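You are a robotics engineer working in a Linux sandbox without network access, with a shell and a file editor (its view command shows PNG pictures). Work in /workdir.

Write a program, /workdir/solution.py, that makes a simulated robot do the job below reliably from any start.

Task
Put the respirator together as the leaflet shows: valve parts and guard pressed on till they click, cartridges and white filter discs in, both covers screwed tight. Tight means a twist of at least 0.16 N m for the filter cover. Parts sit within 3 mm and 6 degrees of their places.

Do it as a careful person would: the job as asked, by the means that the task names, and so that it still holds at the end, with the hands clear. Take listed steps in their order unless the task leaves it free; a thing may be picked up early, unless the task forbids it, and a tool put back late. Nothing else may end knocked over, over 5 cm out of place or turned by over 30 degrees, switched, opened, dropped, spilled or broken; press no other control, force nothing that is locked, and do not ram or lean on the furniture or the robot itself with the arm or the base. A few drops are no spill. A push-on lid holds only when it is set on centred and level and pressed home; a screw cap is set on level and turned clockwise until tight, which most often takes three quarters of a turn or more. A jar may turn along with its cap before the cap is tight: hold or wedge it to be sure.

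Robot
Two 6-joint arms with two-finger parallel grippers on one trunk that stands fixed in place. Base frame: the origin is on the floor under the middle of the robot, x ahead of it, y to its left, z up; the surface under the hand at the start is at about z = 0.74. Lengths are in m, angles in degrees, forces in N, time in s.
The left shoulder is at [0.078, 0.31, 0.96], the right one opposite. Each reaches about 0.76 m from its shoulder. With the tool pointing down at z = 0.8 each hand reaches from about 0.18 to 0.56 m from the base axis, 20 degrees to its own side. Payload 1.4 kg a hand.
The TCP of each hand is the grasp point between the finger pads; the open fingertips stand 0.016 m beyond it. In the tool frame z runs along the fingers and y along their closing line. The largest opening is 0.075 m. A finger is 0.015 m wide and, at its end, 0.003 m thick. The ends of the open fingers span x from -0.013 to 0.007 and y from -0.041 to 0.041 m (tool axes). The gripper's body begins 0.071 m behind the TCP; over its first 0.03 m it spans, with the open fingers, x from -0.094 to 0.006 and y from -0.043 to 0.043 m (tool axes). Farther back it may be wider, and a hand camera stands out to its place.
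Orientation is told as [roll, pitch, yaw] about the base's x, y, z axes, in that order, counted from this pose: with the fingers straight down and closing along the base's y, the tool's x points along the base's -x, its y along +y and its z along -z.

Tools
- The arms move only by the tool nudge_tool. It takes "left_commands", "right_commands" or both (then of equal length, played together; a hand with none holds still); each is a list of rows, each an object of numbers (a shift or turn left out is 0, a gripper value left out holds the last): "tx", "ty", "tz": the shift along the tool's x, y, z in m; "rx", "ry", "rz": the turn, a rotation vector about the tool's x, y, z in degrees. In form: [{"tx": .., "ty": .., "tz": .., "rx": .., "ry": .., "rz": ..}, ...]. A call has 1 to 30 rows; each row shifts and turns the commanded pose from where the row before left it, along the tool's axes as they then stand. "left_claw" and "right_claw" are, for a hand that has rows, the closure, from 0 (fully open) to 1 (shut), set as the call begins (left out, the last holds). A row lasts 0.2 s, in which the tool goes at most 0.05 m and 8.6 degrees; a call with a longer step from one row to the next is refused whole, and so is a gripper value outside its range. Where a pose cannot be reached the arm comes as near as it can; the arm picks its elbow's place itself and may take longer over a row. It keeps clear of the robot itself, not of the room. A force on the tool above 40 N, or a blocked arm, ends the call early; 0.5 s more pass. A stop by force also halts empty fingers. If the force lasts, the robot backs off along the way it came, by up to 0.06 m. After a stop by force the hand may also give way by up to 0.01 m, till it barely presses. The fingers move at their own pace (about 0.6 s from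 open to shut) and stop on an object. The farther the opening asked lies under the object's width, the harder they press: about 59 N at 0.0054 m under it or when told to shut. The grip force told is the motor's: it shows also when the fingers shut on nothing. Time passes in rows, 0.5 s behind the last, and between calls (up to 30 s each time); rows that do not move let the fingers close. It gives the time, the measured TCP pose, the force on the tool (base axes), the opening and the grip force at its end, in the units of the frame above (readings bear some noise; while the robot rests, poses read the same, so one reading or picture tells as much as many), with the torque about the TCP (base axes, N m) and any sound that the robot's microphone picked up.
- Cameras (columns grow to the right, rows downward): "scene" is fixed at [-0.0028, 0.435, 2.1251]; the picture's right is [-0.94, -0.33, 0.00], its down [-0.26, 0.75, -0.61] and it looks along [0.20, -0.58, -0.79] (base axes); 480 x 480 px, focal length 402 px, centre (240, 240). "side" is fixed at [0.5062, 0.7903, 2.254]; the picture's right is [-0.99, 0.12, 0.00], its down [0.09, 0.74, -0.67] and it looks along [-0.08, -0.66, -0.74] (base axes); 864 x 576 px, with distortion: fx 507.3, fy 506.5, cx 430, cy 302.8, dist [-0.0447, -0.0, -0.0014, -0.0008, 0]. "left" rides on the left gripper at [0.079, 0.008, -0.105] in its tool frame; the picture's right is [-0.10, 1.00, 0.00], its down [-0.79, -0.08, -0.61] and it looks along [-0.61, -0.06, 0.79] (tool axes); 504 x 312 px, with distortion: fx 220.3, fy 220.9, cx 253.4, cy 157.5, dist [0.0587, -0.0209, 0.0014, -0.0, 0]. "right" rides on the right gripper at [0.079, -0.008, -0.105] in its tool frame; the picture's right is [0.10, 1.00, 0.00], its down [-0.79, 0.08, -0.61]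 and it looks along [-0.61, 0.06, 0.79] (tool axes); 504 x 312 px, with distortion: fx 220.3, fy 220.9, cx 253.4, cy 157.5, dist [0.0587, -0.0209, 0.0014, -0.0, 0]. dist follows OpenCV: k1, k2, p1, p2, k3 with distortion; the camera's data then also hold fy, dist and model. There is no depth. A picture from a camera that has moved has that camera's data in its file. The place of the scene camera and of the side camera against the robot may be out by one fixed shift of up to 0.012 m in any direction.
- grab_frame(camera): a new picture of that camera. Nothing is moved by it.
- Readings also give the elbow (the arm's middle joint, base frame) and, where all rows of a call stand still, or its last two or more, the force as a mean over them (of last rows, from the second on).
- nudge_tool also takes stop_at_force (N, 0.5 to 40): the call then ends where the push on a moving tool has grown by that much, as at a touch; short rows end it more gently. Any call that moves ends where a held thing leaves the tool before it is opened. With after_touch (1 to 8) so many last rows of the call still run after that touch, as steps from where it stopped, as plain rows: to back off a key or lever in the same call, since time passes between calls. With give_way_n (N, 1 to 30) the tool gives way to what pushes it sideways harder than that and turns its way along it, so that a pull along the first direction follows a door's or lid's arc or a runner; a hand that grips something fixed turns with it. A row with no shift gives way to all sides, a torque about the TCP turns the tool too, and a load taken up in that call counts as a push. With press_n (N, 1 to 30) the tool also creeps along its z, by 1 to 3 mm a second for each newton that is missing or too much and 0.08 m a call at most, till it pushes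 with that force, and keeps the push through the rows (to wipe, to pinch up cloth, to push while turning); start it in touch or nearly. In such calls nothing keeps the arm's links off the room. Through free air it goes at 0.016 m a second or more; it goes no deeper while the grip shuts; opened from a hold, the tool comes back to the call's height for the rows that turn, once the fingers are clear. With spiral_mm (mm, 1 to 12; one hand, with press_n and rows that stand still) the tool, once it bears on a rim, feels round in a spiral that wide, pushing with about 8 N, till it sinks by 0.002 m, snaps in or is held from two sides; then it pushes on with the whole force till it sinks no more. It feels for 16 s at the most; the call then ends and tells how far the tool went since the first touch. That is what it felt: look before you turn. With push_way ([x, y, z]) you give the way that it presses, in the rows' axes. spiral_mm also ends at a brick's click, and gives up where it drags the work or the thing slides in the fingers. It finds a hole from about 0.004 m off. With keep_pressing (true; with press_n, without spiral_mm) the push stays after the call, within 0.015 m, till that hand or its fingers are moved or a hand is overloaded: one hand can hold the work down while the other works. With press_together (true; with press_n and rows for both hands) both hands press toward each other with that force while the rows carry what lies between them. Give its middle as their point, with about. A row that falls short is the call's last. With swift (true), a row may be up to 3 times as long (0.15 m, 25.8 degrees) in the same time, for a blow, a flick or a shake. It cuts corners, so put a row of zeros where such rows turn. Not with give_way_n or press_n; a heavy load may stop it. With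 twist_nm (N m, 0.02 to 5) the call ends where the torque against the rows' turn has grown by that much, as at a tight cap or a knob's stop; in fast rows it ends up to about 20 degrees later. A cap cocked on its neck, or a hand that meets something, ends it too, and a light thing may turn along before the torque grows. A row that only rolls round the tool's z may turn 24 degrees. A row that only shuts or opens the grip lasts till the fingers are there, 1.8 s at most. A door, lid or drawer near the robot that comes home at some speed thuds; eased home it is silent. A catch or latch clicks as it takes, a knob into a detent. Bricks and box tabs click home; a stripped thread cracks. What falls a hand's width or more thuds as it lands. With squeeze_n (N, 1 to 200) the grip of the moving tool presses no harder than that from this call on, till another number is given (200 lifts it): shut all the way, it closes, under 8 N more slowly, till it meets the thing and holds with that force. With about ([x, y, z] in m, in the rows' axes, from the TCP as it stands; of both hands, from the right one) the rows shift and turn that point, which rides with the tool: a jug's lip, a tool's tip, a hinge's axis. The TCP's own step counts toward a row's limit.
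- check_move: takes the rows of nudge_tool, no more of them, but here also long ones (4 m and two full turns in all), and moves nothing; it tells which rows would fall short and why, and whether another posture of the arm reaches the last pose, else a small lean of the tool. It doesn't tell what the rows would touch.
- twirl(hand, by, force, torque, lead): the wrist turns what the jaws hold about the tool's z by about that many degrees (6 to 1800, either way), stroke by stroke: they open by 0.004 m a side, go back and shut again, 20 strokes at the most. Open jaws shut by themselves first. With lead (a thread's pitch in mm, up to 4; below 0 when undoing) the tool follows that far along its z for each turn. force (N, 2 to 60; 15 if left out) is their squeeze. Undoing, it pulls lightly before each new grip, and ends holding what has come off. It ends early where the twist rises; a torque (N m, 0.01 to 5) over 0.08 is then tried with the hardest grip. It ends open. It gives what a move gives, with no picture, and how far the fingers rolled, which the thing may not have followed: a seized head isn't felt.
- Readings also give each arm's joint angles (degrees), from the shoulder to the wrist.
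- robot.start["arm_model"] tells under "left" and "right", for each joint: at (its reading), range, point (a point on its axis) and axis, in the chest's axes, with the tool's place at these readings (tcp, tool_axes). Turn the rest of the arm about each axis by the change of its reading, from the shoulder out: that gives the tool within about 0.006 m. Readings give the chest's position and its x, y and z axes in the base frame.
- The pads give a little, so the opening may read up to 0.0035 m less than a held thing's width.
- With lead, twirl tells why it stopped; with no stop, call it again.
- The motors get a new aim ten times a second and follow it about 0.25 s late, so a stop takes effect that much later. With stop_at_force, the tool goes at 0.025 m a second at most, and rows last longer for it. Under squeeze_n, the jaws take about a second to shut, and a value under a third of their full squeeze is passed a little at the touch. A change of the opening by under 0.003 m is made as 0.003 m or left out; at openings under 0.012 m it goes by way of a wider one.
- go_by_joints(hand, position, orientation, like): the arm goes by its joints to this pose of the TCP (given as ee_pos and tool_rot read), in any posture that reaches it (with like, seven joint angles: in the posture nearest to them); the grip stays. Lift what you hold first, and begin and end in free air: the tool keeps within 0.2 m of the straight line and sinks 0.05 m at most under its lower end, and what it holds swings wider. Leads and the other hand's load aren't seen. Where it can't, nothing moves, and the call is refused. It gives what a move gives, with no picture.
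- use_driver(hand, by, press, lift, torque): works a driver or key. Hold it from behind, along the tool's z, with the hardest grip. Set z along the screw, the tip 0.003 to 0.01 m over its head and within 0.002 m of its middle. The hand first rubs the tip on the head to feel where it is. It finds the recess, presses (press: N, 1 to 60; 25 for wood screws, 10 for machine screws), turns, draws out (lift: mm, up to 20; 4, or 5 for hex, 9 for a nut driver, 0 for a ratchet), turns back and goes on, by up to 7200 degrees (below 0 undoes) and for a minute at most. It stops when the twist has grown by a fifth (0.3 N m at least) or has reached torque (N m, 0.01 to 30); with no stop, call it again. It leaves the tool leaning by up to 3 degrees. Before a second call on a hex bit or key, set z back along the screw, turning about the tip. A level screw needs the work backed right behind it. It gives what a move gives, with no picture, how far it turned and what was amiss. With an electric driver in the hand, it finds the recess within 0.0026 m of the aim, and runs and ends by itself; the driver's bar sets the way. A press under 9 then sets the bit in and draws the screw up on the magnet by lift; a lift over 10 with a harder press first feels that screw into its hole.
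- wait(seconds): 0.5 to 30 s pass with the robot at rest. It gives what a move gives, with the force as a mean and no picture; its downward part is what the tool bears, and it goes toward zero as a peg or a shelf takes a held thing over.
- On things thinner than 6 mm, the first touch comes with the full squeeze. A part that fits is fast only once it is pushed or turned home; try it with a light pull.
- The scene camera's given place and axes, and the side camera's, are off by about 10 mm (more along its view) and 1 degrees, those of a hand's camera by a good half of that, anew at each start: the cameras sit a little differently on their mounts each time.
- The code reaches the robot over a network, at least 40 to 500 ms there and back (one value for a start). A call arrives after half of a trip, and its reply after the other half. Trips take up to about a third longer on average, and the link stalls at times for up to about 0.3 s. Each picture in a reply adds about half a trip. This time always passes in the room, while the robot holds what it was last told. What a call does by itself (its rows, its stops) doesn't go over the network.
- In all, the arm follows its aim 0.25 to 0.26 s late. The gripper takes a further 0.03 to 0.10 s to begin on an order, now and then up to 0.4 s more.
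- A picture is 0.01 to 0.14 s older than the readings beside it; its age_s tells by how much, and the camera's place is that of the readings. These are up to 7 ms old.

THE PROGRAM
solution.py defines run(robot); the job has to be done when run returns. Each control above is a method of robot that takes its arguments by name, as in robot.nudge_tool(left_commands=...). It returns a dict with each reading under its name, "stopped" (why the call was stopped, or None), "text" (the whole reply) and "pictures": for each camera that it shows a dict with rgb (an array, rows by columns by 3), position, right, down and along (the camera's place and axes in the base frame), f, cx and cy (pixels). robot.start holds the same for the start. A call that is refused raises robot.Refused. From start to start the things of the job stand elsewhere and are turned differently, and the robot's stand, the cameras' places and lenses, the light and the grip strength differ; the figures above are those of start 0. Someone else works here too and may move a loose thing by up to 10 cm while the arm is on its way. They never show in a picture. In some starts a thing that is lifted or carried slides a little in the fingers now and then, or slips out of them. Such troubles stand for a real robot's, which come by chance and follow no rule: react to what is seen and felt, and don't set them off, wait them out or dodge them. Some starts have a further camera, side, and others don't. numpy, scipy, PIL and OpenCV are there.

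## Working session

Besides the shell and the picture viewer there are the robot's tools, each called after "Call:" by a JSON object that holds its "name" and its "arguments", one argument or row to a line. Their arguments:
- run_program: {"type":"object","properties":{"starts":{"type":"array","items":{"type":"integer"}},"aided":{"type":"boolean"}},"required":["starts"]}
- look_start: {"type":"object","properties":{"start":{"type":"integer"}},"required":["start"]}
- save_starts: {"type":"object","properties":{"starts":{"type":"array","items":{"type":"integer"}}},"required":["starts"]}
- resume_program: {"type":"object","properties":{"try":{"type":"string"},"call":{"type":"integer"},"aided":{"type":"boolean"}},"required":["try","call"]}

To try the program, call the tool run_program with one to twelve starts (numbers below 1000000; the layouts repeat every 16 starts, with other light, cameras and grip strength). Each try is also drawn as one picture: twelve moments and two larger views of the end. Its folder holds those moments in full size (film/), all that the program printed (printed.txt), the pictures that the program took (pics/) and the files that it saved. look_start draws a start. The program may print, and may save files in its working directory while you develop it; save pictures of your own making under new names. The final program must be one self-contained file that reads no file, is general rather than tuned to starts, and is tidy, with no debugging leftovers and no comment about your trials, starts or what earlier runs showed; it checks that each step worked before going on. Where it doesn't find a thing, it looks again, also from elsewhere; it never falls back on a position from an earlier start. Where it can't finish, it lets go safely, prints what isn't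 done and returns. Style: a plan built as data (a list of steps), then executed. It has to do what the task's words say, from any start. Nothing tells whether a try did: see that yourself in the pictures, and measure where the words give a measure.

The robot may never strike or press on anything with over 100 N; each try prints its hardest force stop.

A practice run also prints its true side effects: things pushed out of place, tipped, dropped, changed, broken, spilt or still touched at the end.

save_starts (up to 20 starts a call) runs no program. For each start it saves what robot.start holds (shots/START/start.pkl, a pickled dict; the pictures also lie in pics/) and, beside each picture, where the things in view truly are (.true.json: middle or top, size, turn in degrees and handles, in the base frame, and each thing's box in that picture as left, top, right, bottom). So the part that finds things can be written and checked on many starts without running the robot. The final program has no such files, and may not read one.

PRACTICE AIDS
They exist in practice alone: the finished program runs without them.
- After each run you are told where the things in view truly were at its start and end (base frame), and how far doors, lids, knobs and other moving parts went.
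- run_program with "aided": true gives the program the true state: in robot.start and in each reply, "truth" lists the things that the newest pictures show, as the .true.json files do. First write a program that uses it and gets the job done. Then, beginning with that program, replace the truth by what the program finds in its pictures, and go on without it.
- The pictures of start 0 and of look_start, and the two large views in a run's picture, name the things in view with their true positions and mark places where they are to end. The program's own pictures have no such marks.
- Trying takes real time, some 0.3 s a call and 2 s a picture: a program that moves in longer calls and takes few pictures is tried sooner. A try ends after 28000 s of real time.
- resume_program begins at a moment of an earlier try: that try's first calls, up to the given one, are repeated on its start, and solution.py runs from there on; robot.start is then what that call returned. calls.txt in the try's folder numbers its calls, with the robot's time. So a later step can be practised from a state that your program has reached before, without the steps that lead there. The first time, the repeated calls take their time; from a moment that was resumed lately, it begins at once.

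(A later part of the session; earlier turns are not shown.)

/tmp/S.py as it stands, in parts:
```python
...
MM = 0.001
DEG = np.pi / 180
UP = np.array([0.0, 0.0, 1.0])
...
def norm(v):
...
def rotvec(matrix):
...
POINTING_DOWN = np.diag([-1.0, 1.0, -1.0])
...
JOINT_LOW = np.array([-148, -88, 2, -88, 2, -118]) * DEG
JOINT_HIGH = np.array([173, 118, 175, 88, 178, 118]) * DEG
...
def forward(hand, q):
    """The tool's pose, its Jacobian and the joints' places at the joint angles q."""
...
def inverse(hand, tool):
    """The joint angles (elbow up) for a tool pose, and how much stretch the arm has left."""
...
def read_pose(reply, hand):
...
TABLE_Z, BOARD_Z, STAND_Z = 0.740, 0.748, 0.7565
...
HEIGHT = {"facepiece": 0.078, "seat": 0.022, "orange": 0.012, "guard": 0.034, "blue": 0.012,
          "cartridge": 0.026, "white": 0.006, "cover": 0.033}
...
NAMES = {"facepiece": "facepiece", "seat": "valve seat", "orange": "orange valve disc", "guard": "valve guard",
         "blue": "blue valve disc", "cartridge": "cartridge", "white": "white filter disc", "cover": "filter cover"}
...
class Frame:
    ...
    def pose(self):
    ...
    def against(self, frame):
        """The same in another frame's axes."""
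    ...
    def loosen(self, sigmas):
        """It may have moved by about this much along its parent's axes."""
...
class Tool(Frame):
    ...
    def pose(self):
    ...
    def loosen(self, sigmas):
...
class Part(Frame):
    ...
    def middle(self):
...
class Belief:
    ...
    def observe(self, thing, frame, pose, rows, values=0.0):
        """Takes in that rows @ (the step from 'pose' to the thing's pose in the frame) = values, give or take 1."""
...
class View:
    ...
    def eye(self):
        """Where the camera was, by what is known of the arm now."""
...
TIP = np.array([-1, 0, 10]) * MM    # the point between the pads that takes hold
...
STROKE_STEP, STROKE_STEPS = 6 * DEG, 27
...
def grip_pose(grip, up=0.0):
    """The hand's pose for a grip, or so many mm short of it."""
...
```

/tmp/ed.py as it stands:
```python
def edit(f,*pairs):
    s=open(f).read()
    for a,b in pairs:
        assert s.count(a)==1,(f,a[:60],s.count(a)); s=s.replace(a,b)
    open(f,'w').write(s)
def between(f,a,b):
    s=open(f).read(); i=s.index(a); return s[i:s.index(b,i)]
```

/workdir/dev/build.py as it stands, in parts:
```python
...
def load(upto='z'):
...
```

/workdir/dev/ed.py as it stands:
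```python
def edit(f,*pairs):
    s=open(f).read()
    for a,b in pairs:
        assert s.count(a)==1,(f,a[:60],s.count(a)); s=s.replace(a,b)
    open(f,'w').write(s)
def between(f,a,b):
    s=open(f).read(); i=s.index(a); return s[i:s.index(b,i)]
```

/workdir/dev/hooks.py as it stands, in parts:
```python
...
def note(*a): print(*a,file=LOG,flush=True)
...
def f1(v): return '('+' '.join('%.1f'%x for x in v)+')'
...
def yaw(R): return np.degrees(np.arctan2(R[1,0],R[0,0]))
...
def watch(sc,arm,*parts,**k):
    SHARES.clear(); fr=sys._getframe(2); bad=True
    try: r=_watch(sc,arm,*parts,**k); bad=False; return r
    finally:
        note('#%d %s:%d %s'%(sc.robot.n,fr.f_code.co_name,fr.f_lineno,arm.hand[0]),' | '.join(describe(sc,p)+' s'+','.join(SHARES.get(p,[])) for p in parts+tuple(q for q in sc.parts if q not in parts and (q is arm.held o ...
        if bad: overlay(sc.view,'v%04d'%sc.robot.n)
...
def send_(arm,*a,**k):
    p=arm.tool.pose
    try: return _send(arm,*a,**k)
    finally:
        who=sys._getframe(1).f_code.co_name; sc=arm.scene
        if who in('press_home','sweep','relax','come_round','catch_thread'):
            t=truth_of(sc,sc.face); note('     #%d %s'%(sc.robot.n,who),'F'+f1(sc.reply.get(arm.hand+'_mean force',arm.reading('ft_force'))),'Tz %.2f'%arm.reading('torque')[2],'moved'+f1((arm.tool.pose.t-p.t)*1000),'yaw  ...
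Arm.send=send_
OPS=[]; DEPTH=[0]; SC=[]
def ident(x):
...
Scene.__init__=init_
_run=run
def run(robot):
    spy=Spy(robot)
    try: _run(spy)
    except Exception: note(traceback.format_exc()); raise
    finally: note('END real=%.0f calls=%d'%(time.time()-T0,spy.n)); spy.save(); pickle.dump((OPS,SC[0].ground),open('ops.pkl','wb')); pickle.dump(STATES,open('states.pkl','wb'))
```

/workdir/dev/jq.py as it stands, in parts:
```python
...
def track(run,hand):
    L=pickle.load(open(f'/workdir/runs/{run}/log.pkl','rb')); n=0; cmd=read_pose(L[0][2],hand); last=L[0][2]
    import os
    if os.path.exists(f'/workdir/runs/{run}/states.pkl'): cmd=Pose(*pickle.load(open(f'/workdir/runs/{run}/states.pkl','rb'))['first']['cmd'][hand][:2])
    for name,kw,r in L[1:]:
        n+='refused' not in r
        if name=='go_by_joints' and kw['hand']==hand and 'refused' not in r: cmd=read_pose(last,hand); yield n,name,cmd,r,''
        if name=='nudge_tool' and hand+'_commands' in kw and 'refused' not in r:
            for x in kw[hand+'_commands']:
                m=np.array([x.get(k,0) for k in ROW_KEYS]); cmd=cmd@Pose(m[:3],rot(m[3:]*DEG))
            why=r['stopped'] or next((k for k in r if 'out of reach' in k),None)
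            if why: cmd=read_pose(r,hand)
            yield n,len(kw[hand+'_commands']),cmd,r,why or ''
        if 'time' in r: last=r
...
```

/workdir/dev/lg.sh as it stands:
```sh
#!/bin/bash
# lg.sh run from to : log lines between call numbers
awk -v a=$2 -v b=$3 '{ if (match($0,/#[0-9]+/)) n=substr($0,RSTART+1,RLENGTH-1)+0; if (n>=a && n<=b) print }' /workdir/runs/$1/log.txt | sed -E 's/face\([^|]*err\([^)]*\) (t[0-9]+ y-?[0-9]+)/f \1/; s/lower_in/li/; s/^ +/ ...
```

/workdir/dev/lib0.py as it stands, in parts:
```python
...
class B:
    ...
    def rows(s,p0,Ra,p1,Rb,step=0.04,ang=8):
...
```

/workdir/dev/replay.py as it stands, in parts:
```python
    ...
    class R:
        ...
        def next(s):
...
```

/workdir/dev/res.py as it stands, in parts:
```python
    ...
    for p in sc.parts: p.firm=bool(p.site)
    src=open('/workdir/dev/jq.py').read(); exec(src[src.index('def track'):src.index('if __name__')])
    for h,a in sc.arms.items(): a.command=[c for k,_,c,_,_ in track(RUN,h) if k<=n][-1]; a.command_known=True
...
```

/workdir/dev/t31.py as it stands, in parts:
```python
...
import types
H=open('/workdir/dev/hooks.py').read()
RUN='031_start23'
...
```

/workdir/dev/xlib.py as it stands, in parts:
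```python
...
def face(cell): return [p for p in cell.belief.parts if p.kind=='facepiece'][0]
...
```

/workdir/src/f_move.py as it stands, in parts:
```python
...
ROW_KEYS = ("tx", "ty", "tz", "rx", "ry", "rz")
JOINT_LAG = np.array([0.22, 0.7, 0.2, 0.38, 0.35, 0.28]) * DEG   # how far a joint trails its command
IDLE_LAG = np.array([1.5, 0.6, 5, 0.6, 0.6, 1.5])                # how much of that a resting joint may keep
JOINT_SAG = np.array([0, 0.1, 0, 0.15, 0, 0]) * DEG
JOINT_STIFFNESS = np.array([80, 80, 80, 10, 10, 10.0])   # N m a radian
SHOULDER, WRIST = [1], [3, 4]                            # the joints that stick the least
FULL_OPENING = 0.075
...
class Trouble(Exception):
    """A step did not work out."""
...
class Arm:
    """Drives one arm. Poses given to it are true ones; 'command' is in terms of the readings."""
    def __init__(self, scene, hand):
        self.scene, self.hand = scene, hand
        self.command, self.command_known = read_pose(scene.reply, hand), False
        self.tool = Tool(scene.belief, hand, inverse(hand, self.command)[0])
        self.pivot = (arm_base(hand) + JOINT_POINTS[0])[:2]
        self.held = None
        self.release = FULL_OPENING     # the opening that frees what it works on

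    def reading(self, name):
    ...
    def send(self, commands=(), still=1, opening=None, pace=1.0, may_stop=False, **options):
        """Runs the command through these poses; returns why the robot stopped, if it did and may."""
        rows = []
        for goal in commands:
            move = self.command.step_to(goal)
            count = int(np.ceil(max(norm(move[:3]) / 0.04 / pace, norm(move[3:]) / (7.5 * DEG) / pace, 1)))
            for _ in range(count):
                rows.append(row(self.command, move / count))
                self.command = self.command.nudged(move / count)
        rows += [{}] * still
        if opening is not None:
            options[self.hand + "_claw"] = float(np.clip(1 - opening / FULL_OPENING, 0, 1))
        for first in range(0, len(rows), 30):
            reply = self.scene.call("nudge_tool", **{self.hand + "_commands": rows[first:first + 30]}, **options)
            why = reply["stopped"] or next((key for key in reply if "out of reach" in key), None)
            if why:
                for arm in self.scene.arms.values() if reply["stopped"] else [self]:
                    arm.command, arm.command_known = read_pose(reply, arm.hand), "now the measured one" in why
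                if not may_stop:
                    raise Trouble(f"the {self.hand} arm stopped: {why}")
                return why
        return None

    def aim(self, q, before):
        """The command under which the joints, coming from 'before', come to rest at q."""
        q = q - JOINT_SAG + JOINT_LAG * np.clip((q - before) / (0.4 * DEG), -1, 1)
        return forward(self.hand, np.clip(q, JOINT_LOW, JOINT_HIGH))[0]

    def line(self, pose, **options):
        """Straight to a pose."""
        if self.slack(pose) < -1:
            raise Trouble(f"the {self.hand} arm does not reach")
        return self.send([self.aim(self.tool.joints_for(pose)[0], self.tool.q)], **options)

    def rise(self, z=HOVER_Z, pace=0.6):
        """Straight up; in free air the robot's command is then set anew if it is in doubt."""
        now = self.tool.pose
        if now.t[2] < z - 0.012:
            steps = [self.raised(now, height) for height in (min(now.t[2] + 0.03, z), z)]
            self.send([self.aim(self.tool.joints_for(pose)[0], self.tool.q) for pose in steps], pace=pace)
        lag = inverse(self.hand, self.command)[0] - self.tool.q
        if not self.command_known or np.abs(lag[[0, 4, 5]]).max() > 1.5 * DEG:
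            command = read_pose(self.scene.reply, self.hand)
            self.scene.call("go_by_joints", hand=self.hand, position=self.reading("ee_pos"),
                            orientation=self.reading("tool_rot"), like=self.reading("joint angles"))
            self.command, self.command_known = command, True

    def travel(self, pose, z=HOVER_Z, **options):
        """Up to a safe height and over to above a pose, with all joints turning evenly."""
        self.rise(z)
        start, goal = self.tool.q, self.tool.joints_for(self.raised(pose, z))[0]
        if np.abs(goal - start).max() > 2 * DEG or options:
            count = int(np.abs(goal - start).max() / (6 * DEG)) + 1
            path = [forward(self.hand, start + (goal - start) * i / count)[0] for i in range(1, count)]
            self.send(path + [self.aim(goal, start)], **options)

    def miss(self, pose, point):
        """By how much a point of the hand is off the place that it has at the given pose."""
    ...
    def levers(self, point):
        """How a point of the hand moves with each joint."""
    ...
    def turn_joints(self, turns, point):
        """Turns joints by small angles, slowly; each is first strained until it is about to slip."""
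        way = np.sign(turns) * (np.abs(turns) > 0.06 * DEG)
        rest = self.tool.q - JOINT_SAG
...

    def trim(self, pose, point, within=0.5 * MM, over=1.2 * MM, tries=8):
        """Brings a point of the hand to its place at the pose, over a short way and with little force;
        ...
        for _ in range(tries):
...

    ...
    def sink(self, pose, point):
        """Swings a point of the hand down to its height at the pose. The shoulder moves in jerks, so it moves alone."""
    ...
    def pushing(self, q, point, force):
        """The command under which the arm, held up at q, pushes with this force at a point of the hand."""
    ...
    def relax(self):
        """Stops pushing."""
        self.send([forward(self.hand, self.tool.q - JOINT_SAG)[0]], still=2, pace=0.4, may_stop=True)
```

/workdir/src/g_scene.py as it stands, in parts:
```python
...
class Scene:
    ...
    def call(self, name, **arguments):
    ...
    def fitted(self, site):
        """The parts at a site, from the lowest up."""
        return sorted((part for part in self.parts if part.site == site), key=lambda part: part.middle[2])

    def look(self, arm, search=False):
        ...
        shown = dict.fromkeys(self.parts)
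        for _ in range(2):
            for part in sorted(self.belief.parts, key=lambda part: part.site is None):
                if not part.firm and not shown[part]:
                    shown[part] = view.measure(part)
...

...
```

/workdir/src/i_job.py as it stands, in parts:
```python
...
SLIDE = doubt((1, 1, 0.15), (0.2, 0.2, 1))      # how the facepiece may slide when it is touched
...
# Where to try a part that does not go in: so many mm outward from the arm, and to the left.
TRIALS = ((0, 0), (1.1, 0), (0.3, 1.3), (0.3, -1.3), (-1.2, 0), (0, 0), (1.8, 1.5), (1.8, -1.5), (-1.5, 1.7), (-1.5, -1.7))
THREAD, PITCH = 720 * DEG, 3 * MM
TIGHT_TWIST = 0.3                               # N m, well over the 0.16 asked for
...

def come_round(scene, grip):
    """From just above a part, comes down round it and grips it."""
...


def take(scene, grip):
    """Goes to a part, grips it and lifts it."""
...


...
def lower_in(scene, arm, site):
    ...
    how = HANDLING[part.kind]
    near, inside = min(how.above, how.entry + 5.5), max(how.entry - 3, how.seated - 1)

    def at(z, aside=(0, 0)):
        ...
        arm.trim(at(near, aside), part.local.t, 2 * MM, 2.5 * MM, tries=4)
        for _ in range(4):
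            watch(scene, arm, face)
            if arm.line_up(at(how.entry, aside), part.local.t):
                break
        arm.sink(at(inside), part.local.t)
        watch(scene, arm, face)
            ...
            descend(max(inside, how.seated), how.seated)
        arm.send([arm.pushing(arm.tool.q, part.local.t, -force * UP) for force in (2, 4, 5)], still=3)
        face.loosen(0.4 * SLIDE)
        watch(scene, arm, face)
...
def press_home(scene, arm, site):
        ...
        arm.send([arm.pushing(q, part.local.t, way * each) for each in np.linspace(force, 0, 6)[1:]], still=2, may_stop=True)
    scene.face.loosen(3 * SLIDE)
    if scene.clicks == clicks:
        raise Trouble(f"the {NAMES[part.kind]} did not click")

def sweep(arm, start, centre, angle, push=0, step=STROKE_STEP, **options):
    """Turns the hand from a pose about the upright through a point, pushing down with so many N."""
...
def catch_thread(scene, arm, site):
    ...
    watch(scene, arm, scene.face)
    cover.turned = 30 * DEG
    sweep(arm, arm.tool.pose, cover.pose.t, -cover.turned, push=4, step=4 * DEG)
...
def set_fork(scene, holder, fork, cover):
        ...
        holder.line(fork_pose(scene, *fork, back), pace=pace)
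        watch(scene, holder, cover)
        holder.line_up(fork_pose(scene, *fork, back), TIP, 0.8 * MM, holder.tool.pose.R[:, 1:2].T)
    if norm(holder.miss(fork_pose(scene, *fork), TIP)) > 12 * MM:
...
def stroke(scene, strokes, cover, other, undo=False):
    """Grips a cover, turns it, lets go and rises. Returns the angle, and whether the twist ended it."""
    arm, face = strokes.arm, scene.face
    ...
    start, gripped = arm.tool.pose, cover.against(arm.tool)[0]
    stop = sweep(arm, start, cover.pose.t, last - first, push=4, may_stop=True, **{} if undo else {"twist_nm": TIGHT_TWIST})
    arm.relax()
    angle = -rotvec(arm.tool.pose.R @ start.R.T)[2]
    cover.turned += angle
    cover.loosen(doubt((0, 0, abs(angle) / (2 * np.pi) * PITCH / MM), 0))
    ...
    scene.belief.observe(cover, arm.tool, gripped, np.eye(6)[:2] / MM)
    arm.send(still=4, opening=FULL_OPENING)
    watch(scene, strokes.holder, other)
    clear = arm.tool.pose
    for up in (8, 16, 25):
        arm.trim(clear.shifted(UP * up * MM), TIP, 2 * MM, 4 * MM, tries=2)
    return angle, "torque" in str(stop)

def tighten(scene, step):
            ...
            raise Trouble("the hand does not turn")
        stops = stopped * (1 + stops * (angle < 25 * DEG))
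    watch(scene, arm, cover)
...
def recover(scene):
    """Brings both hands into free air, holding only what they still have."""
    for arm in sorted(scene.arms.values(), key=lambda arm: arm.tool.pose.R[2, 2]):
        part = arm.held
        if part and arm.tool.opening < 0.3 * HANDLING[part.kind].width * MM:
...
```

```bash
cd /workdir && python3 -c "
import pickle,numpy as np
np.set_printoptions(precision=3,suppress=True,linewidth=200)
for s in (5,16,23):
    o=pickle.load(open(f'runs/034_start{s}/ik.pkl','rb'))
    for h in ('left','right'):
        d=np.array([x[5] for x in o if x[0]==h]); print(s,h,d.mean(0),d.std(0))
print(o[3][1],o[3][3])
L=pickle.load(open('runs/031_start23/log.pkl','rb'))
g=[x for x in L if x[0]=='go_by_joints']; print(len(g)); print({k:v for k,v in g[0][2].items() if k not in ('truth','pictures')})
"
```

```text
5 left [ 0.005 -0.001  0.004 -0.003 -0.002 -0.006] [0.033 0.052 0.08  0.063 0.042 0.045]
5 right [-0.001 -0.    -0.003  0.002 -0.007  0.002] [0.039 0.046 0.052 0.046 0.042 0.04 ]
16 left [-0.001 -0.004  0.01  -0.005  0.001  0.002] [0.034 0.054 0.078 0.063 0.043 0.04 ]
16 right [ 0.004 -0.006 -0.003  0.003 -0.002  0.001] [0.04  0.047 0.052 0.049 0.037 0.044]
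23 left [-0.002 -0.005  0.006 -0.005 -0.003 -0.003] [0.032 0.048 0.07  0.064 0.039 0.043]
23 right [-0.004  0.004  0.001 -0.002  0.004 -0.   ] [0.034 0.047 0.057 0.05  0.043 0.04 ]
[20.5 38.  67.5 61.1 87.9  2.4] [ 0.   0.  -0.1  0.5 -0.8  0. ]
4
{'stopped': None, 'text': 'time: 1696.4\nleft_ee_pos: [0.3823, -0.0146, 0.9103]\nleft_tool_rot: [3.7, 1.6, 44.8]\nleft_ft_force: [0.9, 0.3, -2.3]\nleft_torque: [-0.07, 0.0, -0.03]\nleft_gripper_width: 0.0751\nleft_grip_force: 0.0\nleft_joint angles: [38.3, 48.4, 0.0, 52.3, 83.2, 88.9, 83.0]\nleft_elbow: [0.2309, 0.165, 1.135]\nright_ee_pos: [0.3682, -0.1765, 0.9126]\nright_tool_rot: [-30.0, -71.7, 115.4]\nright_ft_force: [-0.2, -0.9, 0.0]\nright_torque: [0.02, 0.02, 0.01]\nright_gripper_width: 0.0751\nright_grip_force: 0.1\nright_joint angles: [-4.6, 11.9, 0.0, 126.9, 36.6, 15.9, -94.7]\nright_elbow: [0.1341, -0.306, 1.2179]\nchest position: [0.0, -0.0, 0.96]\nchest axes: [[1.0, 0.0, 0.0], [0.0, 1.0, 0.0], [0.0, 0.0, 1.0]]', 'time': 1696.4, 'left_ee_pos': [0.3823, -0.0146, 0.9103], 'left_tool_rot': [3.7, 1.6, 44.8], 'left_ft_force': [0.9, 0.3, -2.3], 'left_torque': [-0.07, 0.0, -0.03], 'left_gripper_width': 0.0751, 'left_grip_force': 0.0, 'left_joint angles': [38.3, 48.4, 0.0, 52.3, 83.2, 88.9, 83.0], 'left_elbow': [0.2309, 0.165, 1.135], 'right_ee_pos': [0.3682, -0.1765, 0.9126], 'right_tool_rot': [-30.0, -71.7, 115.4], 'right_ft_force': [-0.2, -0.9, 0.0], 'right_torque': [0.02, 0.02, 0.01], 'right_gripper_width': 0.0751, 'right_grip_force': 0.1, 'right_joint angles': [-4.6, 11.9, 0.0, 126.9, 36.6, 15.9, -94.7], 'right_elbow': [0.1341, -0.306, 1.2179], 'chest position': [0.0, -0.0, 0.96], 'chest axes': [[1.0, 0.0, 0.0], [0.0, 1.0, 0.0], [0.0, 0.0, 1.0]]}
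```

```bash
cd /workdir && python3 -c "
import pickle,numpy as np
np.set_printoptions(precision=2,suppress=True,linewidth=200)
O=[x+(s,) for s in (5,16,23) for x in pickle.load(open(f'runs/034_start{s}/ik.pkl','rb'))]
S=np.array([x[2] for x in O]); D=np.array([x[3] for x in O])
for j in range(6):
    out=[]
    for sg in (1,-1):
        row=[]
        for lo,hi in ((.1,.3),(.3,.5),(.5,.8),(.8,1.2),(1.2,1.7),(1.7,2.5)):
            m=(sg*S[:,j]>lo)&(sg*S[:,j]<=hi)
            if m.sum()>2: row.append('%.2f>%.2f(%.2f)'%((sg*S[m,j]).mean(),(sg*D[m,j]).mean(),(S[m,j]-D[m,j]).std()))
        print(j+1,sg,' '.join(row))
    m=S[:,j]==0; print('   idle',D[m,j].mean().round(3),D[m,j].std().round(3))
"
```

```text
1 1 0.23>0.07(0.06) 0.40>0.21(0.11) 0.63>0.38(0.12) 0.97>0.66(0.08)
1 -1 0.22>0.13(0.05) 0.40>0.16(0.05) 0.63>0.34(0.08) 0.98>0.68(0.09)
   idle 0.003 0.082
2 1 0.41>0.03(0.08) 0.65>0.07(0.13) 1.03>0.33(0.13) 1.43>0.61(0.14) 2.10>1.38(0.17)
2 -1 0.36>0.04(0.07) 0.69>0.05(0.07) 1.00>0.13(0.15) 1.43>0.42(0.19) 1.97>0.94(0.22)
   idle 0.002 0.057
3 1 0.25>0.07(0.13) 0.41>0.12(0.15) 0.63>0.26(0.16) 1.00>0.63(0.24) 1.42>1.03(0.21)
3 -1 0.25>0.04(0.05) 0.41>0.03(0.10) 0.65>0.11(0.12) 1.02>0.41(0.21) 1.38>0.91(0.18)
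   idle 0.003 0.062
4 1 0.25>0.09(0.12) 0.41>0.16(0.14) 0.67>0.34(0.11) 0.99>0.64(0.18) 1.46>0.99(0.17)
4 -1 0.25>0.09(0.11) 0.39>0.21(0.17) 0.64>0.27(0.20) 1.00>0.59(0.16) 1.46>1.01(0.19)
   idle -0.0 0.095
5 1 0.25>0.08(0.09) 0.40>0.12(0.11) 0.68>0.27(0.16) 1.01>0.64(0.12) 1.45>1.04(0.12)
5 -1 0.25>0.04(0.06) 0.39>0.12(0.08) 0.65>0.26(0.13) 0.99>0.55(0.14) 1.45>0.99(0.13)
   idle -0.004 0.075
6 1 0.25>0.08(0.06) 0.42>0.11(0.06) 0.63>0.29(0.12) 0.97>0.62(0.15) 1.43>1.03(0.15)
6 -1 0.26>0.05(0.06) 0.42>0.12(0.09) 0.65>0.39(0.10) 1.03>0.63(0.09) 1.46>1.04(0.13)
   idle 0.001 0.053
```

```bash
cd /workdir && rm -rf /tmp/src_034 && cp -r src /tmp/src_034 && cat > /tmp/e1.py <<'EOF'
import sys; sys.path.insert(0,'/workdir/dev')
from ed import *
f='/workdir/src/f_move.py'
edit(f,
(between(f,'JOINT_LAG =','JOINT_STIFFNESS'),
'''JOINT_LAG = np.array([0.28, 0.85, 0.4, 0.38, 0.38, 0.33]) * DEG   # how far a joint trails its command
JOINT_SAG = np.array([0, 0.14, 0.08, 0.04, 0, 0]) * DEG
'''),
('''        self.held = None
''','''        self.bias = np.zeros(6)         # what the last small turns of the joints fell short by
        self.held = None
'''),
(between(f,'        for first in range(0, len(rows), 30):','    def aim('),
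'''        self.bias = np.zeros(6)
        for first in range(0, len(rows), 30):
            self.scene.call("nudge_tool", **{self.hand + "_commands": rows[first:first + 30]}, **options)
            why = self.halted(may_stop)
            if why:
                return why
        return None

    def send_exactly(self, command, may_stop=False):
        """Gives a command near the last one to the joints themselves; rows leave it some millimetres open."""
        turn = Rotation.from_matrix(command.R @ POINTING_DOWN).as_euler("xyz", degrees=True)
        like = np.insert(inverse(self.hand, command)[0] / DEG, 2, 0)
        try:
            self.scene.call("go_by_joints", hand=self.hand, position=command.t.tolist(), orientation=turn.tolist(),
                            like=like.tolist())
        except self.scene.robot.Refused:
            return self.send([command], may_stop=may_stop)
        self.command, self.command_known = command, True
        return self.halted(may_stop)

    def halted(self, may_stop):
        """Why the last move ended early, if it did."""
        reply = self.scene.reply
        why = reply["stopped"] or next((key for key in reply if "out of reach" in key), None)
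        if why:
            for arm in self.scene.arms.values() if reply["stopped"] else [self]:
                arm.command, arm.command_known = read_pose(reply, arm.hand), "now the measured one" in why
            if not may_stop:
                raise Trouble(f"the {self.hand} arm stopped: {why}")
        return why

'''),
(between(f,'        q = q - JOINT_SAG + JOINT_LAG * np.clip','    def line('),
'''        lag = JOINT_LAG * np.sign(q - before) * np.interp(np.abs(q - before) / DEG, [0.05, 0.06, 0.45], [0, 0.6, 1])
        return forward(self.hand, np.clip(q + lag - JOINT_SAG + self.bias, JOINT_LOW, JOINT_HIGH))[0]

'''),
(between(f,'            command = read_pose(self.scene.reply, self.hand)\n','    def travel('),
'''            self.relax()

'''),
(between(f,'        """Turns joints by small angles, slowly;','    def trim('),
'''        """Turns joints by small angles, a few millimetres of the hand's way at a time."""
        start = self.tool.q
        goals = np.linspace(start, start + turns, int(norm(self.levers(point) @ turns) / (6 * MM)) + 2)[1:]
        for goal in goals:
            self.send_exactly(self.aim(goal, start))
        self.bias = np.clip(self.bias + 0.3 * (goals[-1] - self.tool.q), -JOINT_LAG, JOINT_LAG)

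'''),
('''        self.send([forward(self.hand, self.tool.q - JOINT_SAG)[0]], still=2, pace=0.4, may_stop=True)''',
'''        self.bias = np.zeros(6)
        self.send_exactly(self.aim(self.tool.q, self.tool.q), may_stop=True)'''),
)
f='/workdir/src/g_scene.py'
edit(f,
('key=lambda part: part.middle[2])','key=lambda part: part.local.t[2] + HEIGHT[part.kind])'),
('''        for _ in range(2):
            for part in sorted(self.belief.parts, key=lambda part: part.site is None):
''','''        from_above = view.eye.t[2] > BOARD_Z + HEIGHT["facepiece"] + 0.01
        for _ in range(2):
            for part in sorted(self.belief.parts if from_above else self.covers, key=lambda part: part.site is None):
'''))
f='/workdir/src/i_job.py'
edit(f,
(between(f,'TRIALS =','THREAD,'),
'''TRIALS = ((0, 0), (0, 0), (-1.1, 0), (1.1, 0), (0, 1.3), (0, -1.3), (-1.6, 1.5), (-1.6, -1.5), (1.6, 1.5), (1.6, -1.5))
'''),
(between(f,'def come_round(','def take('),
'''def line_up(scene, arm, thing, aim, point, within):
    """Looks and turns the wrist by turns, until the shoulder alone would swing a point of the hand to the aim."""
    for _ in range(4):
        watch(scene, arm, thing)
        if arm.line_up(aim(), point, within):
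            return


def come_round(scene, grip):
    """From just above a part, comes down round it and grips it. Fingers that land on it go up and try anew."""
    arm, part, how = grip.arm, grip.part, grip.how
    clear = how.top - how.low
    for _ in range(3):
        arm.trim(grip_pose(grip, clear + 5), TIP, 1.5 * MM, 3 * MM, tries=4)
        line_up(scene, arm, part, lambda: grip_pose(grip, clear - 1), TIP, min(how.gap / 4, 1.2) * MM)
        arm.sink(grip_pose(grip, clear - 2), TIP)
        for up in np.linspace(clear - 2, 0, int((clear - 2) / 8) + 2)[1:]:
            if arm.trim(grip_pose(grip, up), TIP, MM, (3 if up else 1.2) * MM, tries=3 if up else 5)[2] < -4 * MM:
                break
        watch(scene, arm, part)
        if norm(arm.miss(grip_pose(grip), TIP)) < 3.5 * MM:
            arm.send(still=9, opening=0, squeeze_n=how.squeeze)
            if not 0.35 * how.width < arm.tool.opening / MM < how.width + 4:
                raise Trouble("the grip missed")
            return
    raise Trouble("the fingers do not get round the " + NAMES[part.kind])


'''),
('''        for _ in range(4):
            watch(scene, arm, face)
            if arm.line_up(at(how.entry, aside), part.local.t):
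                break
''','''        line_up(scene, arm, face, lambda: at(how.entry, aside), part.local.t, 0.45 * MM)
'''),
('how.entry + 5.5','how.entry + 5'),
('''        arm.send([arm.pushing(arm.tool.q, part.local.t, -force * UP) for force in (2, 4, 5)], still=3)
''','''        for command in [arm.pushing(arm.tool.q, part.local.t, -force * UP) for force in (3, 5)]:
            arm.send_exactly(command)
'''),
('cover.turned = 30 * DEG','cover.turned = 44 * DEG'),
('''        watch(scene, holder, cover)
        holder.line_up(''','''        if back:
            watch(scene, holder, cover)
        holder.line_up('''),
('''Returns the angle, and whether the twist ended it."""''','''Returns the angle, and how often the twist ended it."""'''),
(between(f,'    stop = sweep(arm, start, cover.pose.t, last - first','    cover.turned += angle'),
'''    forked = other.against(strokes.holder.tool)[0]
    angle, stops, turn, step = 0, 0, last - first, STROKE_STEP
    while stops < 2 and abs(turn) > 15 * DEG:
        stop = sweep(arm, arm.tool.pose, arm.tool.pose(gripped.t), turn, 4, step, may_stop=True,
                     **{} if undo else {"twist_nm": TIGHT_TWIST})
        arm.relax()
        angle = -rotvec(arm.tool.pose.R @ start.R.T)[2]
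        if "torque" not in str(stop):
            stops = 0
            break
        stops, turn, step = stops + 1, max(last - first + angle, -30 * DEG), 2 * DEG
'''),
('''    arm.send(still=4, opening=FULL_OPENING)
    watch(scene, strokes.holder, other)
''','''    scene.belief.observe(other, strokes.holder.tool, forked, np.eye(6)[1:2] / (4 * MM))
    arm.send(still=4, opening=FULL_OPENING)
'''),
('return angle, "torque" in str(stop)','return angle, stops'),
('stops = stopped * (1 + stops * (angle < 25 * DEG))','stops = stopped and stopped + stops * (angle < 25 * DEG)'),
('''    for arm in sorted(scene.arms.values(), key=lambda arm: arm.tool.pose.R[2, 2]):
''','''    scene.face.loosen(3 * SLIDE)
    for arm in sorted(scene.arms.values(), key=lambda arm: arm.tool.pose.R[2, 2]):
'''),
)
f='/workdir/dev/hooks.py'
edit(f,('_run=run\n','''MAX_TROUBLES=6; TROUBLES=[]
_attempt=attempt
def attempt(sc,text,*a):
    ok=_attempt(sc,text,*a)
    if not ok: TROUBLES.append(text)
    if len(TROUBLES)>MAX_TROUBLES: raise KeyboardInterrupt
    return ok
_run=run
'''),('    except Exception: note','    except KeyboardInterrupt: note("!! ABORTED"); print("ABORTED")\n    except Exception: note'),
("fr=sys._getframe(2); bad=True","fr=sys._getframe(2); fr=sys._getframe(1) if fr.f_code.co_name=='g' else fr; bad=True"),
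("""        if who in('press_home','sweep','relax','come_round','catch_thread'):""","""        if who in('press_home','sweep','come_round','catch_thread'):"""),
("OPS=[]; DEPTH","""_exact=Arm.send_exactly
def exact_(arm,*a,**k):
    p=arm.tool.pose
    try: return _exact(arm,*a,**k)
    finally:
        who=sys._getframe(1).f_code.co_name; sc=arm.scene
        if who in('relax','lower_in'): note('     #%d %s'%(sc.robot.n,who),'F'+f1(arm.reading('ft_force')),'Tz %.2f'%arm.reading('torque')[2],'moved'+f1((arm.tool.pose.t-p.t)*1000),'yaw %.0f'%yaw(arm.tool.pose.R@p.R.T))
Arm.send_exactly=exact_
OPS=[]; DEPTH"""))
edit('/workdir/dev/jq.py',("cmd=read_pose(last,hand); yield","cmd=read_pose({hand+'_ee_pos':kw['position'],hand+'_tool_rot':kw['orientation']},hand); yield"))
EOF
python3 /tmp/e1.py && OMP_NUM_THREADS=1 python3 dev/t31.py 2>&1 | cut -c1-260
```

```text
spread [0.9 1.2 0.5 0.2 0.2 0.3]
1021 right face(391 -72 787) t0 y70 err(-3 -7 0) t0 y72 1 0 {'cover': ['94!', '94!'], 'facepiece': ['50!', '50!']} [['100'], ['94!', '94!']] [('(386 -70 748)', 70)]
1023 right face(390 -72 787) t0 y70 err(-4 -7 0) t0 y72 2 0 {'cover': ['93'], 'facepiece': ['81']} [['100'], ['93']] [('(390 -68 748)', 70)]
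1026 left face(390 -71 787) t0 y70 err(-4 -6 0) t0 y72 3 0 {'cover': ['97'], 'facepiece': ['81']} [['99'], ['97']] [('(388 -68 748)', 70)]
1028 left face(390 -71 787) t0 y70 err(-4 -6 0) t0 y72 4 0 {'cover': ['97'], 'facepiece': ['82']} [['-', '-'], ['97']] []
1031 right face(390 -70 787) t0 y70 err(-4 -5 0) t0 y72 5 0 {'cover': ['-', '-'], 'facepiece': ['90']} [['95'], ['-', '-']] []
1034 left face(390 -70 787) t0 y70 err(-4 -5 0) t0 y72 6 0 {'cover': ['-', '-'], 'facepiece': ['84']} [['92'], ['-', '-']] []
{'port': ('guard', np.float64(0.05)), 'first cup': ('cover', np.float64(0.06902871184401783)), 'second cup': ('cover', np.float64(0.06909337440984047))}
```

```bash
cd /workdir && sed -i 's/^def line_up(scene, arm, thing/def take_aim(scene, arm, thing/; s/^        line_up(scene, arm, /        take_aim(scene, arm, /' src/i_job.py && grep -n "take_aim\|line_up" src/i_job.py && sed -i "s/fr=sys._getframe(2); fr=sys._getframe(1) if fr.f_code.co_name=='g' else fr; bad=True/fr=sys._getframe(2); bad=True/" dev/hooks.py && OMP_NUM_THREADS=1 python3 dev/res.py 030_start23 677 && python3 -c "import ast;ast.parse(open('solution.py').read())"
```

```text
38:def take_aim(scene, arm, thing, aim, point, within):
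42:        if arm.line_up(aim(), point, within):
52:        take_aim(scene, arm, part, lambda: grip_pose(grip, clear - 1), TIP, min(how.gap / 4, 1.2) * MM)
166:        take_aim(scene, arm, face, lambda: at(how.entry, aside), part.local.t, 0.45 * MM)
304:        holder.line_up(fork_pose(scene, *fork, back), TIP, 0.8 * MM, holder.tool.pose.R[:, 1:2].T)
```

Call:
{"name": "resume_program", "arguments": {
  "try": "030_start23",
  "call": 676,
  "aided": true
}}

```text
start 23: the program ran to its end; ended at 1345 s after 529 calls; force stops 0; side effects: none; picture: runs/035_start23/film.png
truly, at the start (base frame, m): respirator facepiece middle [0.506, -0.087, 0.787], turned 91.0 degrees; filter cartridge middle [0.481, 0.075, 0.761], turned -79.0 degrees; white filter disc middle [0.42, 0.215, 0.758], turned -90.0 degrees; filter cartridge middle [0.372, -0.224, 0.761], turned -114.0 degrees; white filter disc middle [0.42, -0.315, 0.758], turned -90.0 degrees; valve seat middle [0.4, 0.044, 0.76], turned 140.0 degrees; orange valve disc middle [0.383, -0.07, 0.754], turned -5.0 degrees; valve guard middle [0.375, -0.125, 0.765], turned -90.0 degrees; blue valve disc middle [0.302, 0.028, 0.746], turned -164.0 degrees; filter cover middle [0.451, 0.308, 0.761], turned 72.0 degrees; blue valve disc middle [0.461, -0.426, 0.746], turned 93.0 degrees; filter cover middle [0.641, -0.325, 0.762], turned -130.0 degrees; respirator board middle [0.47, -0.05, 0.748], turned -90.0 degrees
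truly, at the end (base frame, m): respirator facepiece middle [0.395, -0.058, 0.787], turned 70.0 degrees; filter cartridge middle [0.402, -0.01, 0.827], turned -112.0 degrees; white filter disc middle [0.402, -0.012, 0.843], turned -138.0 degrees; white filter disc middle [0.37, -0.099, 0.843], turned -71.0 degrees; valve guard middle [0.444, -0.075, 0.816], turned -109.0 degrees; filter cover middle [0.402, -0.009, 0.834], turned 11.0 degrees; filter cover middle [0.37, -0.1, 0.834], turned -111.0 degrees
The respirator is put together.
```

```bash
cd /workdir && grep -E '^(>>|!!)|heard|REFUSED|END' runs/035_start23/log.txt | cut -c1-170; grep -c . runs/035_start23/log.txt
```

```text
>> #0 fit set one cover on t=762 real=0
>> #1 take left cover lean 8 turn 0 cost 6.7 t=762 real=2
>> #35 lower_in first cup in hand(1.8 0.6 27.1)(-8 -2 -57) t=790 real=24
>> #63 catch_thread  t=811 real=52
>> #71 fit set the other cover on t=820 real=66
>> #73 take right cover lean 32 turn 0 cost 23.0 t=825 real=68
>> #133 put_down (404 -221 770) t=872 real=104
>> #148 fit set the other cover on t=890 real=127
>> #149 take right cover lean 8 turn 0 cost 5.4 t=890 real=128
>> #174 lower_in second cup in hand(1.4 -0.1 26.4)(-7 0 -57) t=912 real=147
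>> #204 catch_thread  t=932 real=176
>> #212 tighten  t=942 real=194
>> #215 set_fork  t=951 real=200
>> #231 stroke left lean 0 162 deg, turned 44 fork 76 t=970 real=212
>> #262 stroke left lean 0 162 deg, turned 205 fork 76 t=1004 real=248
>> #287 stroke left lean 0 162 deg, turned 367 fork 76 t=1036 real=284
>> #311 stroke left lean 0 162 deg, turned 528 fork 76 t=1066 real=316
>> #337 stroke left lean 0 162 deg, turned 690 fork 76 t=1100 real=354
>> #370 tighten  t=1143 real=397
>> #373 set_fork  t=1154 real=405
>> #384 stroke right lean 0 162 deg, turned 44 fork 76 t=1169 real=415
>> #408 stroke right lean 0 162 deg, turned 205 fork 76 t=1196 real=454
>> #436 stroke right lean 0 162 deg, turned 367 fork 76 t=1229 real=510
>> #461 stroke right lean 0 162 deg, turned 528 fork 76 t=1260 real=565
>> #488 stroke right lean 0 162 deg, turned 689 fork 76 t=1293 real=623
END real=695 calls=529
331
```

View /workdir/runs/035_start23/film.png

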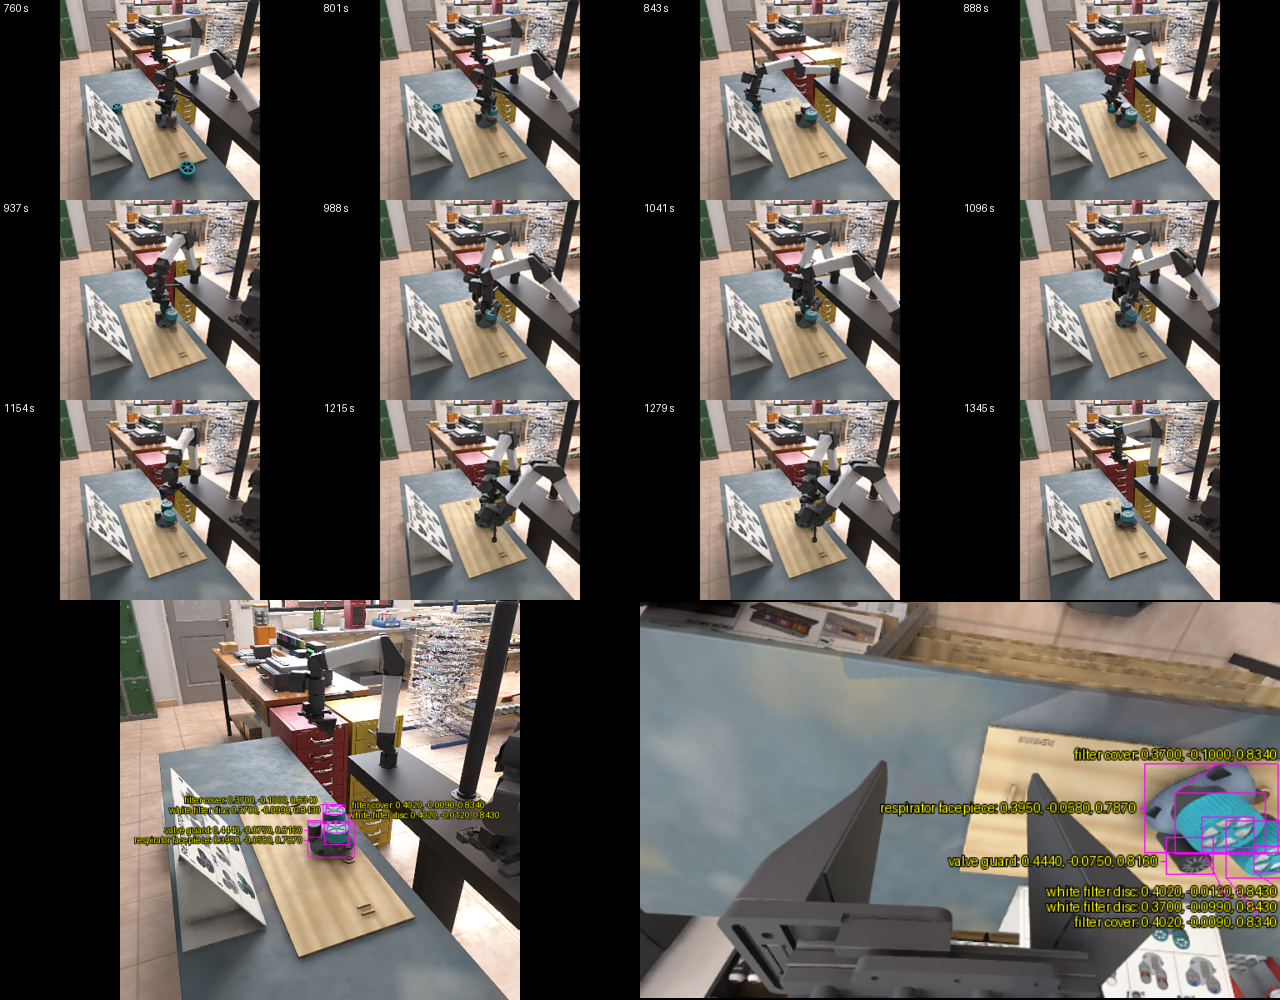

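```bash
cd /workdir && cat dev/wh.py; OMP_NUM_THREADS=1 python3 dev/wh.py 035_start23 2>&1 | tail -40 | cut -c1-160; bash dev/lg.sh 035_start23 35 71 200
```

```text
import pickle,sys,numpy as np,re
for d in sys.argv[1:]:
    L=pickle.load(open(f'/workdir/runs/{d}/log.pkl','rb')); hist={0:[],1:[]}; n=0
    for name,kw,r in L[1:]:
        n+='refused' not in r
        if name!='grab_frame': continue
        T=r.get('truth') or []; f=[t for t in T if 'facep' in t['name']]
        if not f or f[0]['tilt']>1: continue
        a=np.radians(f[0]['yaw']); R=np.array([[np.cos(a),np.sin(a)],[-np.sin(a),np.cos(a)]])
        for t in T:
            if 'white filter' in t['name'] and abs(t['centre'][2]-f[0]['centre'][2]-0.056)<0.0015:
                p=R@(np.array(t['centre'][:2])-f[0]['centre'][:2])*1000; k=int(p[0]<0); hist[k].append((n,*(p-[48*(1-2*k),10])))
    for k,h in hist.items():
        h=np.array(h); out=[]
        for i in range(0,len(h),max(6,len(h)//14)): c=h[i:i+6]; out.append('%d:(%.1f %.1f)'%(c[0,0],*np.median(c[:,1:],0)))
        print(d,k,' '.join(out))
035_start23 0 3:(-0.5 0.5) 31:(-0.5 0.5) 48:(-0.5 0.5) 69:(-0.4 -0.5) 91:(-0.4 -0.5) 136:(-0.4 -0.5) 160:(-0.4 -0.5) 186:(-0.4 -0.5) 204:(-0.5 0.5) 222:(-0.5 0.
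035_start23 1 3:(-0.7 1.5) 31:(-0.7 1.5) 48:(-0.7 1.5) 69:(-0.7 1.5) 91:(-0.7 1.5) 136:(-0.7 1.5) 160:(-0.7 1.5) 186:(-0.7 1.5) 204:(0.3 2.5) 222:(0.3 2.5) 269:
#35 take:1532 l cove(454 304 814) t7 err(5 -4 -1) t8 s79 F(-0 0 -3) w68.8
>> #35 li first cup in hand(1.8 0.6 27.1)(-8 -2 -57) t=790 real=24
#38 li:1604 l f t0 y87 s78 | cove on(-1.9 0.9 135.4) t1.4 true(-1.5 1.4 134.5) t0 y300 s84 F(-9 7 -2) w68.8
#40 li:1607 l f t0 y87 s77 | cove on(-0.3 0.5 121.0) t0.6 true(0.5 1.6 120.5) t1 y300 s84 F(8 -7 1) w68.8
#42 li:1607 l f t0 y87 s77 | cove on(-1.3 -1.8 111.7) t0.4 true(-1.4 -1.5 110.5) t2 y300 s84 F(1 -1 2) w68.8
 trim (-2.2 -0.2 -8.7) -> (0.4 0.2 1.2) 3
#46 li:1612 l f t0 y87 s74 | cove on(0.4 0.2 101.8) t1.5 true(0.5 0.6 101.5) t1 y300 s89 F(-5 5 -1) w68.8
 trim (0.4 -0.2 -4.6) -> (0.3 -0.2 -0.2) 1
#48 descend:1599 l f t0 y87 s69 | cove on(0.2 0.0 97.3) t1.9 true(0.5 0.6 96.5) t1 y300 s88 F(-4 3 0) w68.8
 trim (0.2 -0.2 -5.0) -> (-0.8 -0.1 -1.3) 3
#52 descend:1599 l f t0 y87 s79 | cove on(-0.3 -0.7 93.7) t1.8 true(-0.4 -0.5 93.5) t1 y300 s91 F(-4 3 -0) w68.8
 trim (-0.7 -0.2 -6.2) -> (0.3 -0.2 0.6) 2
#55 descend:1599 l f t0 y87 s71 | cove on(0.5 0.2 87.0) t2.4 true(-0.4 -0.5 86.5) t1 y300 s88 F(1 -0 1) w68.8
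 trim (0.5 -0.3 -3.5) -> (-2.0 -0.3 -2.1) 1
#57 take_aim:1491 l f t0 y87 s78 | cove on(-1.3 -1.8 85.6) t2.0 true(-1.4 -1.5 83.5) t1 y300 s91 F(-2 2 1) w68.8
 sink (-2.1 -0.2 -10.1) -> (1.1 0.0 -0.8) 2
#60 li:1618 l f t0 y87 s73 | cove on(0.1 0.8 76.4) t2.0 true(0.5 0.6 75.5) t0 y300 s92 F(-1 2 1) w68.8
 #61 li F(-1.8 0.8 1.2) Tz -0.01 moved(0.0 -0.0 -0.1) yaw -0
 #62 li F(6.9 -3.8 5.5) Tz 0.02 moved(-0.2 -0.1 -0.3) yaw -0
#63 li:1626 l f t0 y87 s79 | cove on(-0.3 1.3 76.1) t1.6 true(-0.5 0.5 75.5) t0 y300 s93 F(7 -4 6) w68.8
>> #63 catch_thread  t=811 real=52
 #64 catch_thread F(-3.6 4.1 3.0) Tz -0.01 moved(-0.0 -0.0 -0.3) yaw -0 w69.2 g8
#65 catch_thread:1670 l f t0 y87 s80 | cove on(-0.4 1.3 75.8) t1.4 true(-0.5 0.5 75.5) t0 y300 s94 F(-4 4 3) w69.2
 #66 sweep F(4.5 -3.6 2.3) Tz 0.09 moved(0.4 0.7 0.4) yaw -43 w69.2 g8
 #67 relax F(-3.9 3.3 -0.5) Tz 0.01 moved(0.1 -0.1 -0.2) yaw -0
#69 leave_on:1693 l f t0 y87 s71 | cove on(0.6 0.2 77.8) t1.0 true(-0.4 -0.5 74.5) t0 y257 s93 F(-2 2 -1) w75.1
#71 leave_on:1695 l f t0 y87 s84 | cove on(0.2 0.5 77.7) t1.1 true(-0.4 -0.5 74.5) t0 y257 s94 F(-2 3 -3) w75.1
>> #71 fit set the other cover on t=820 real=66
```

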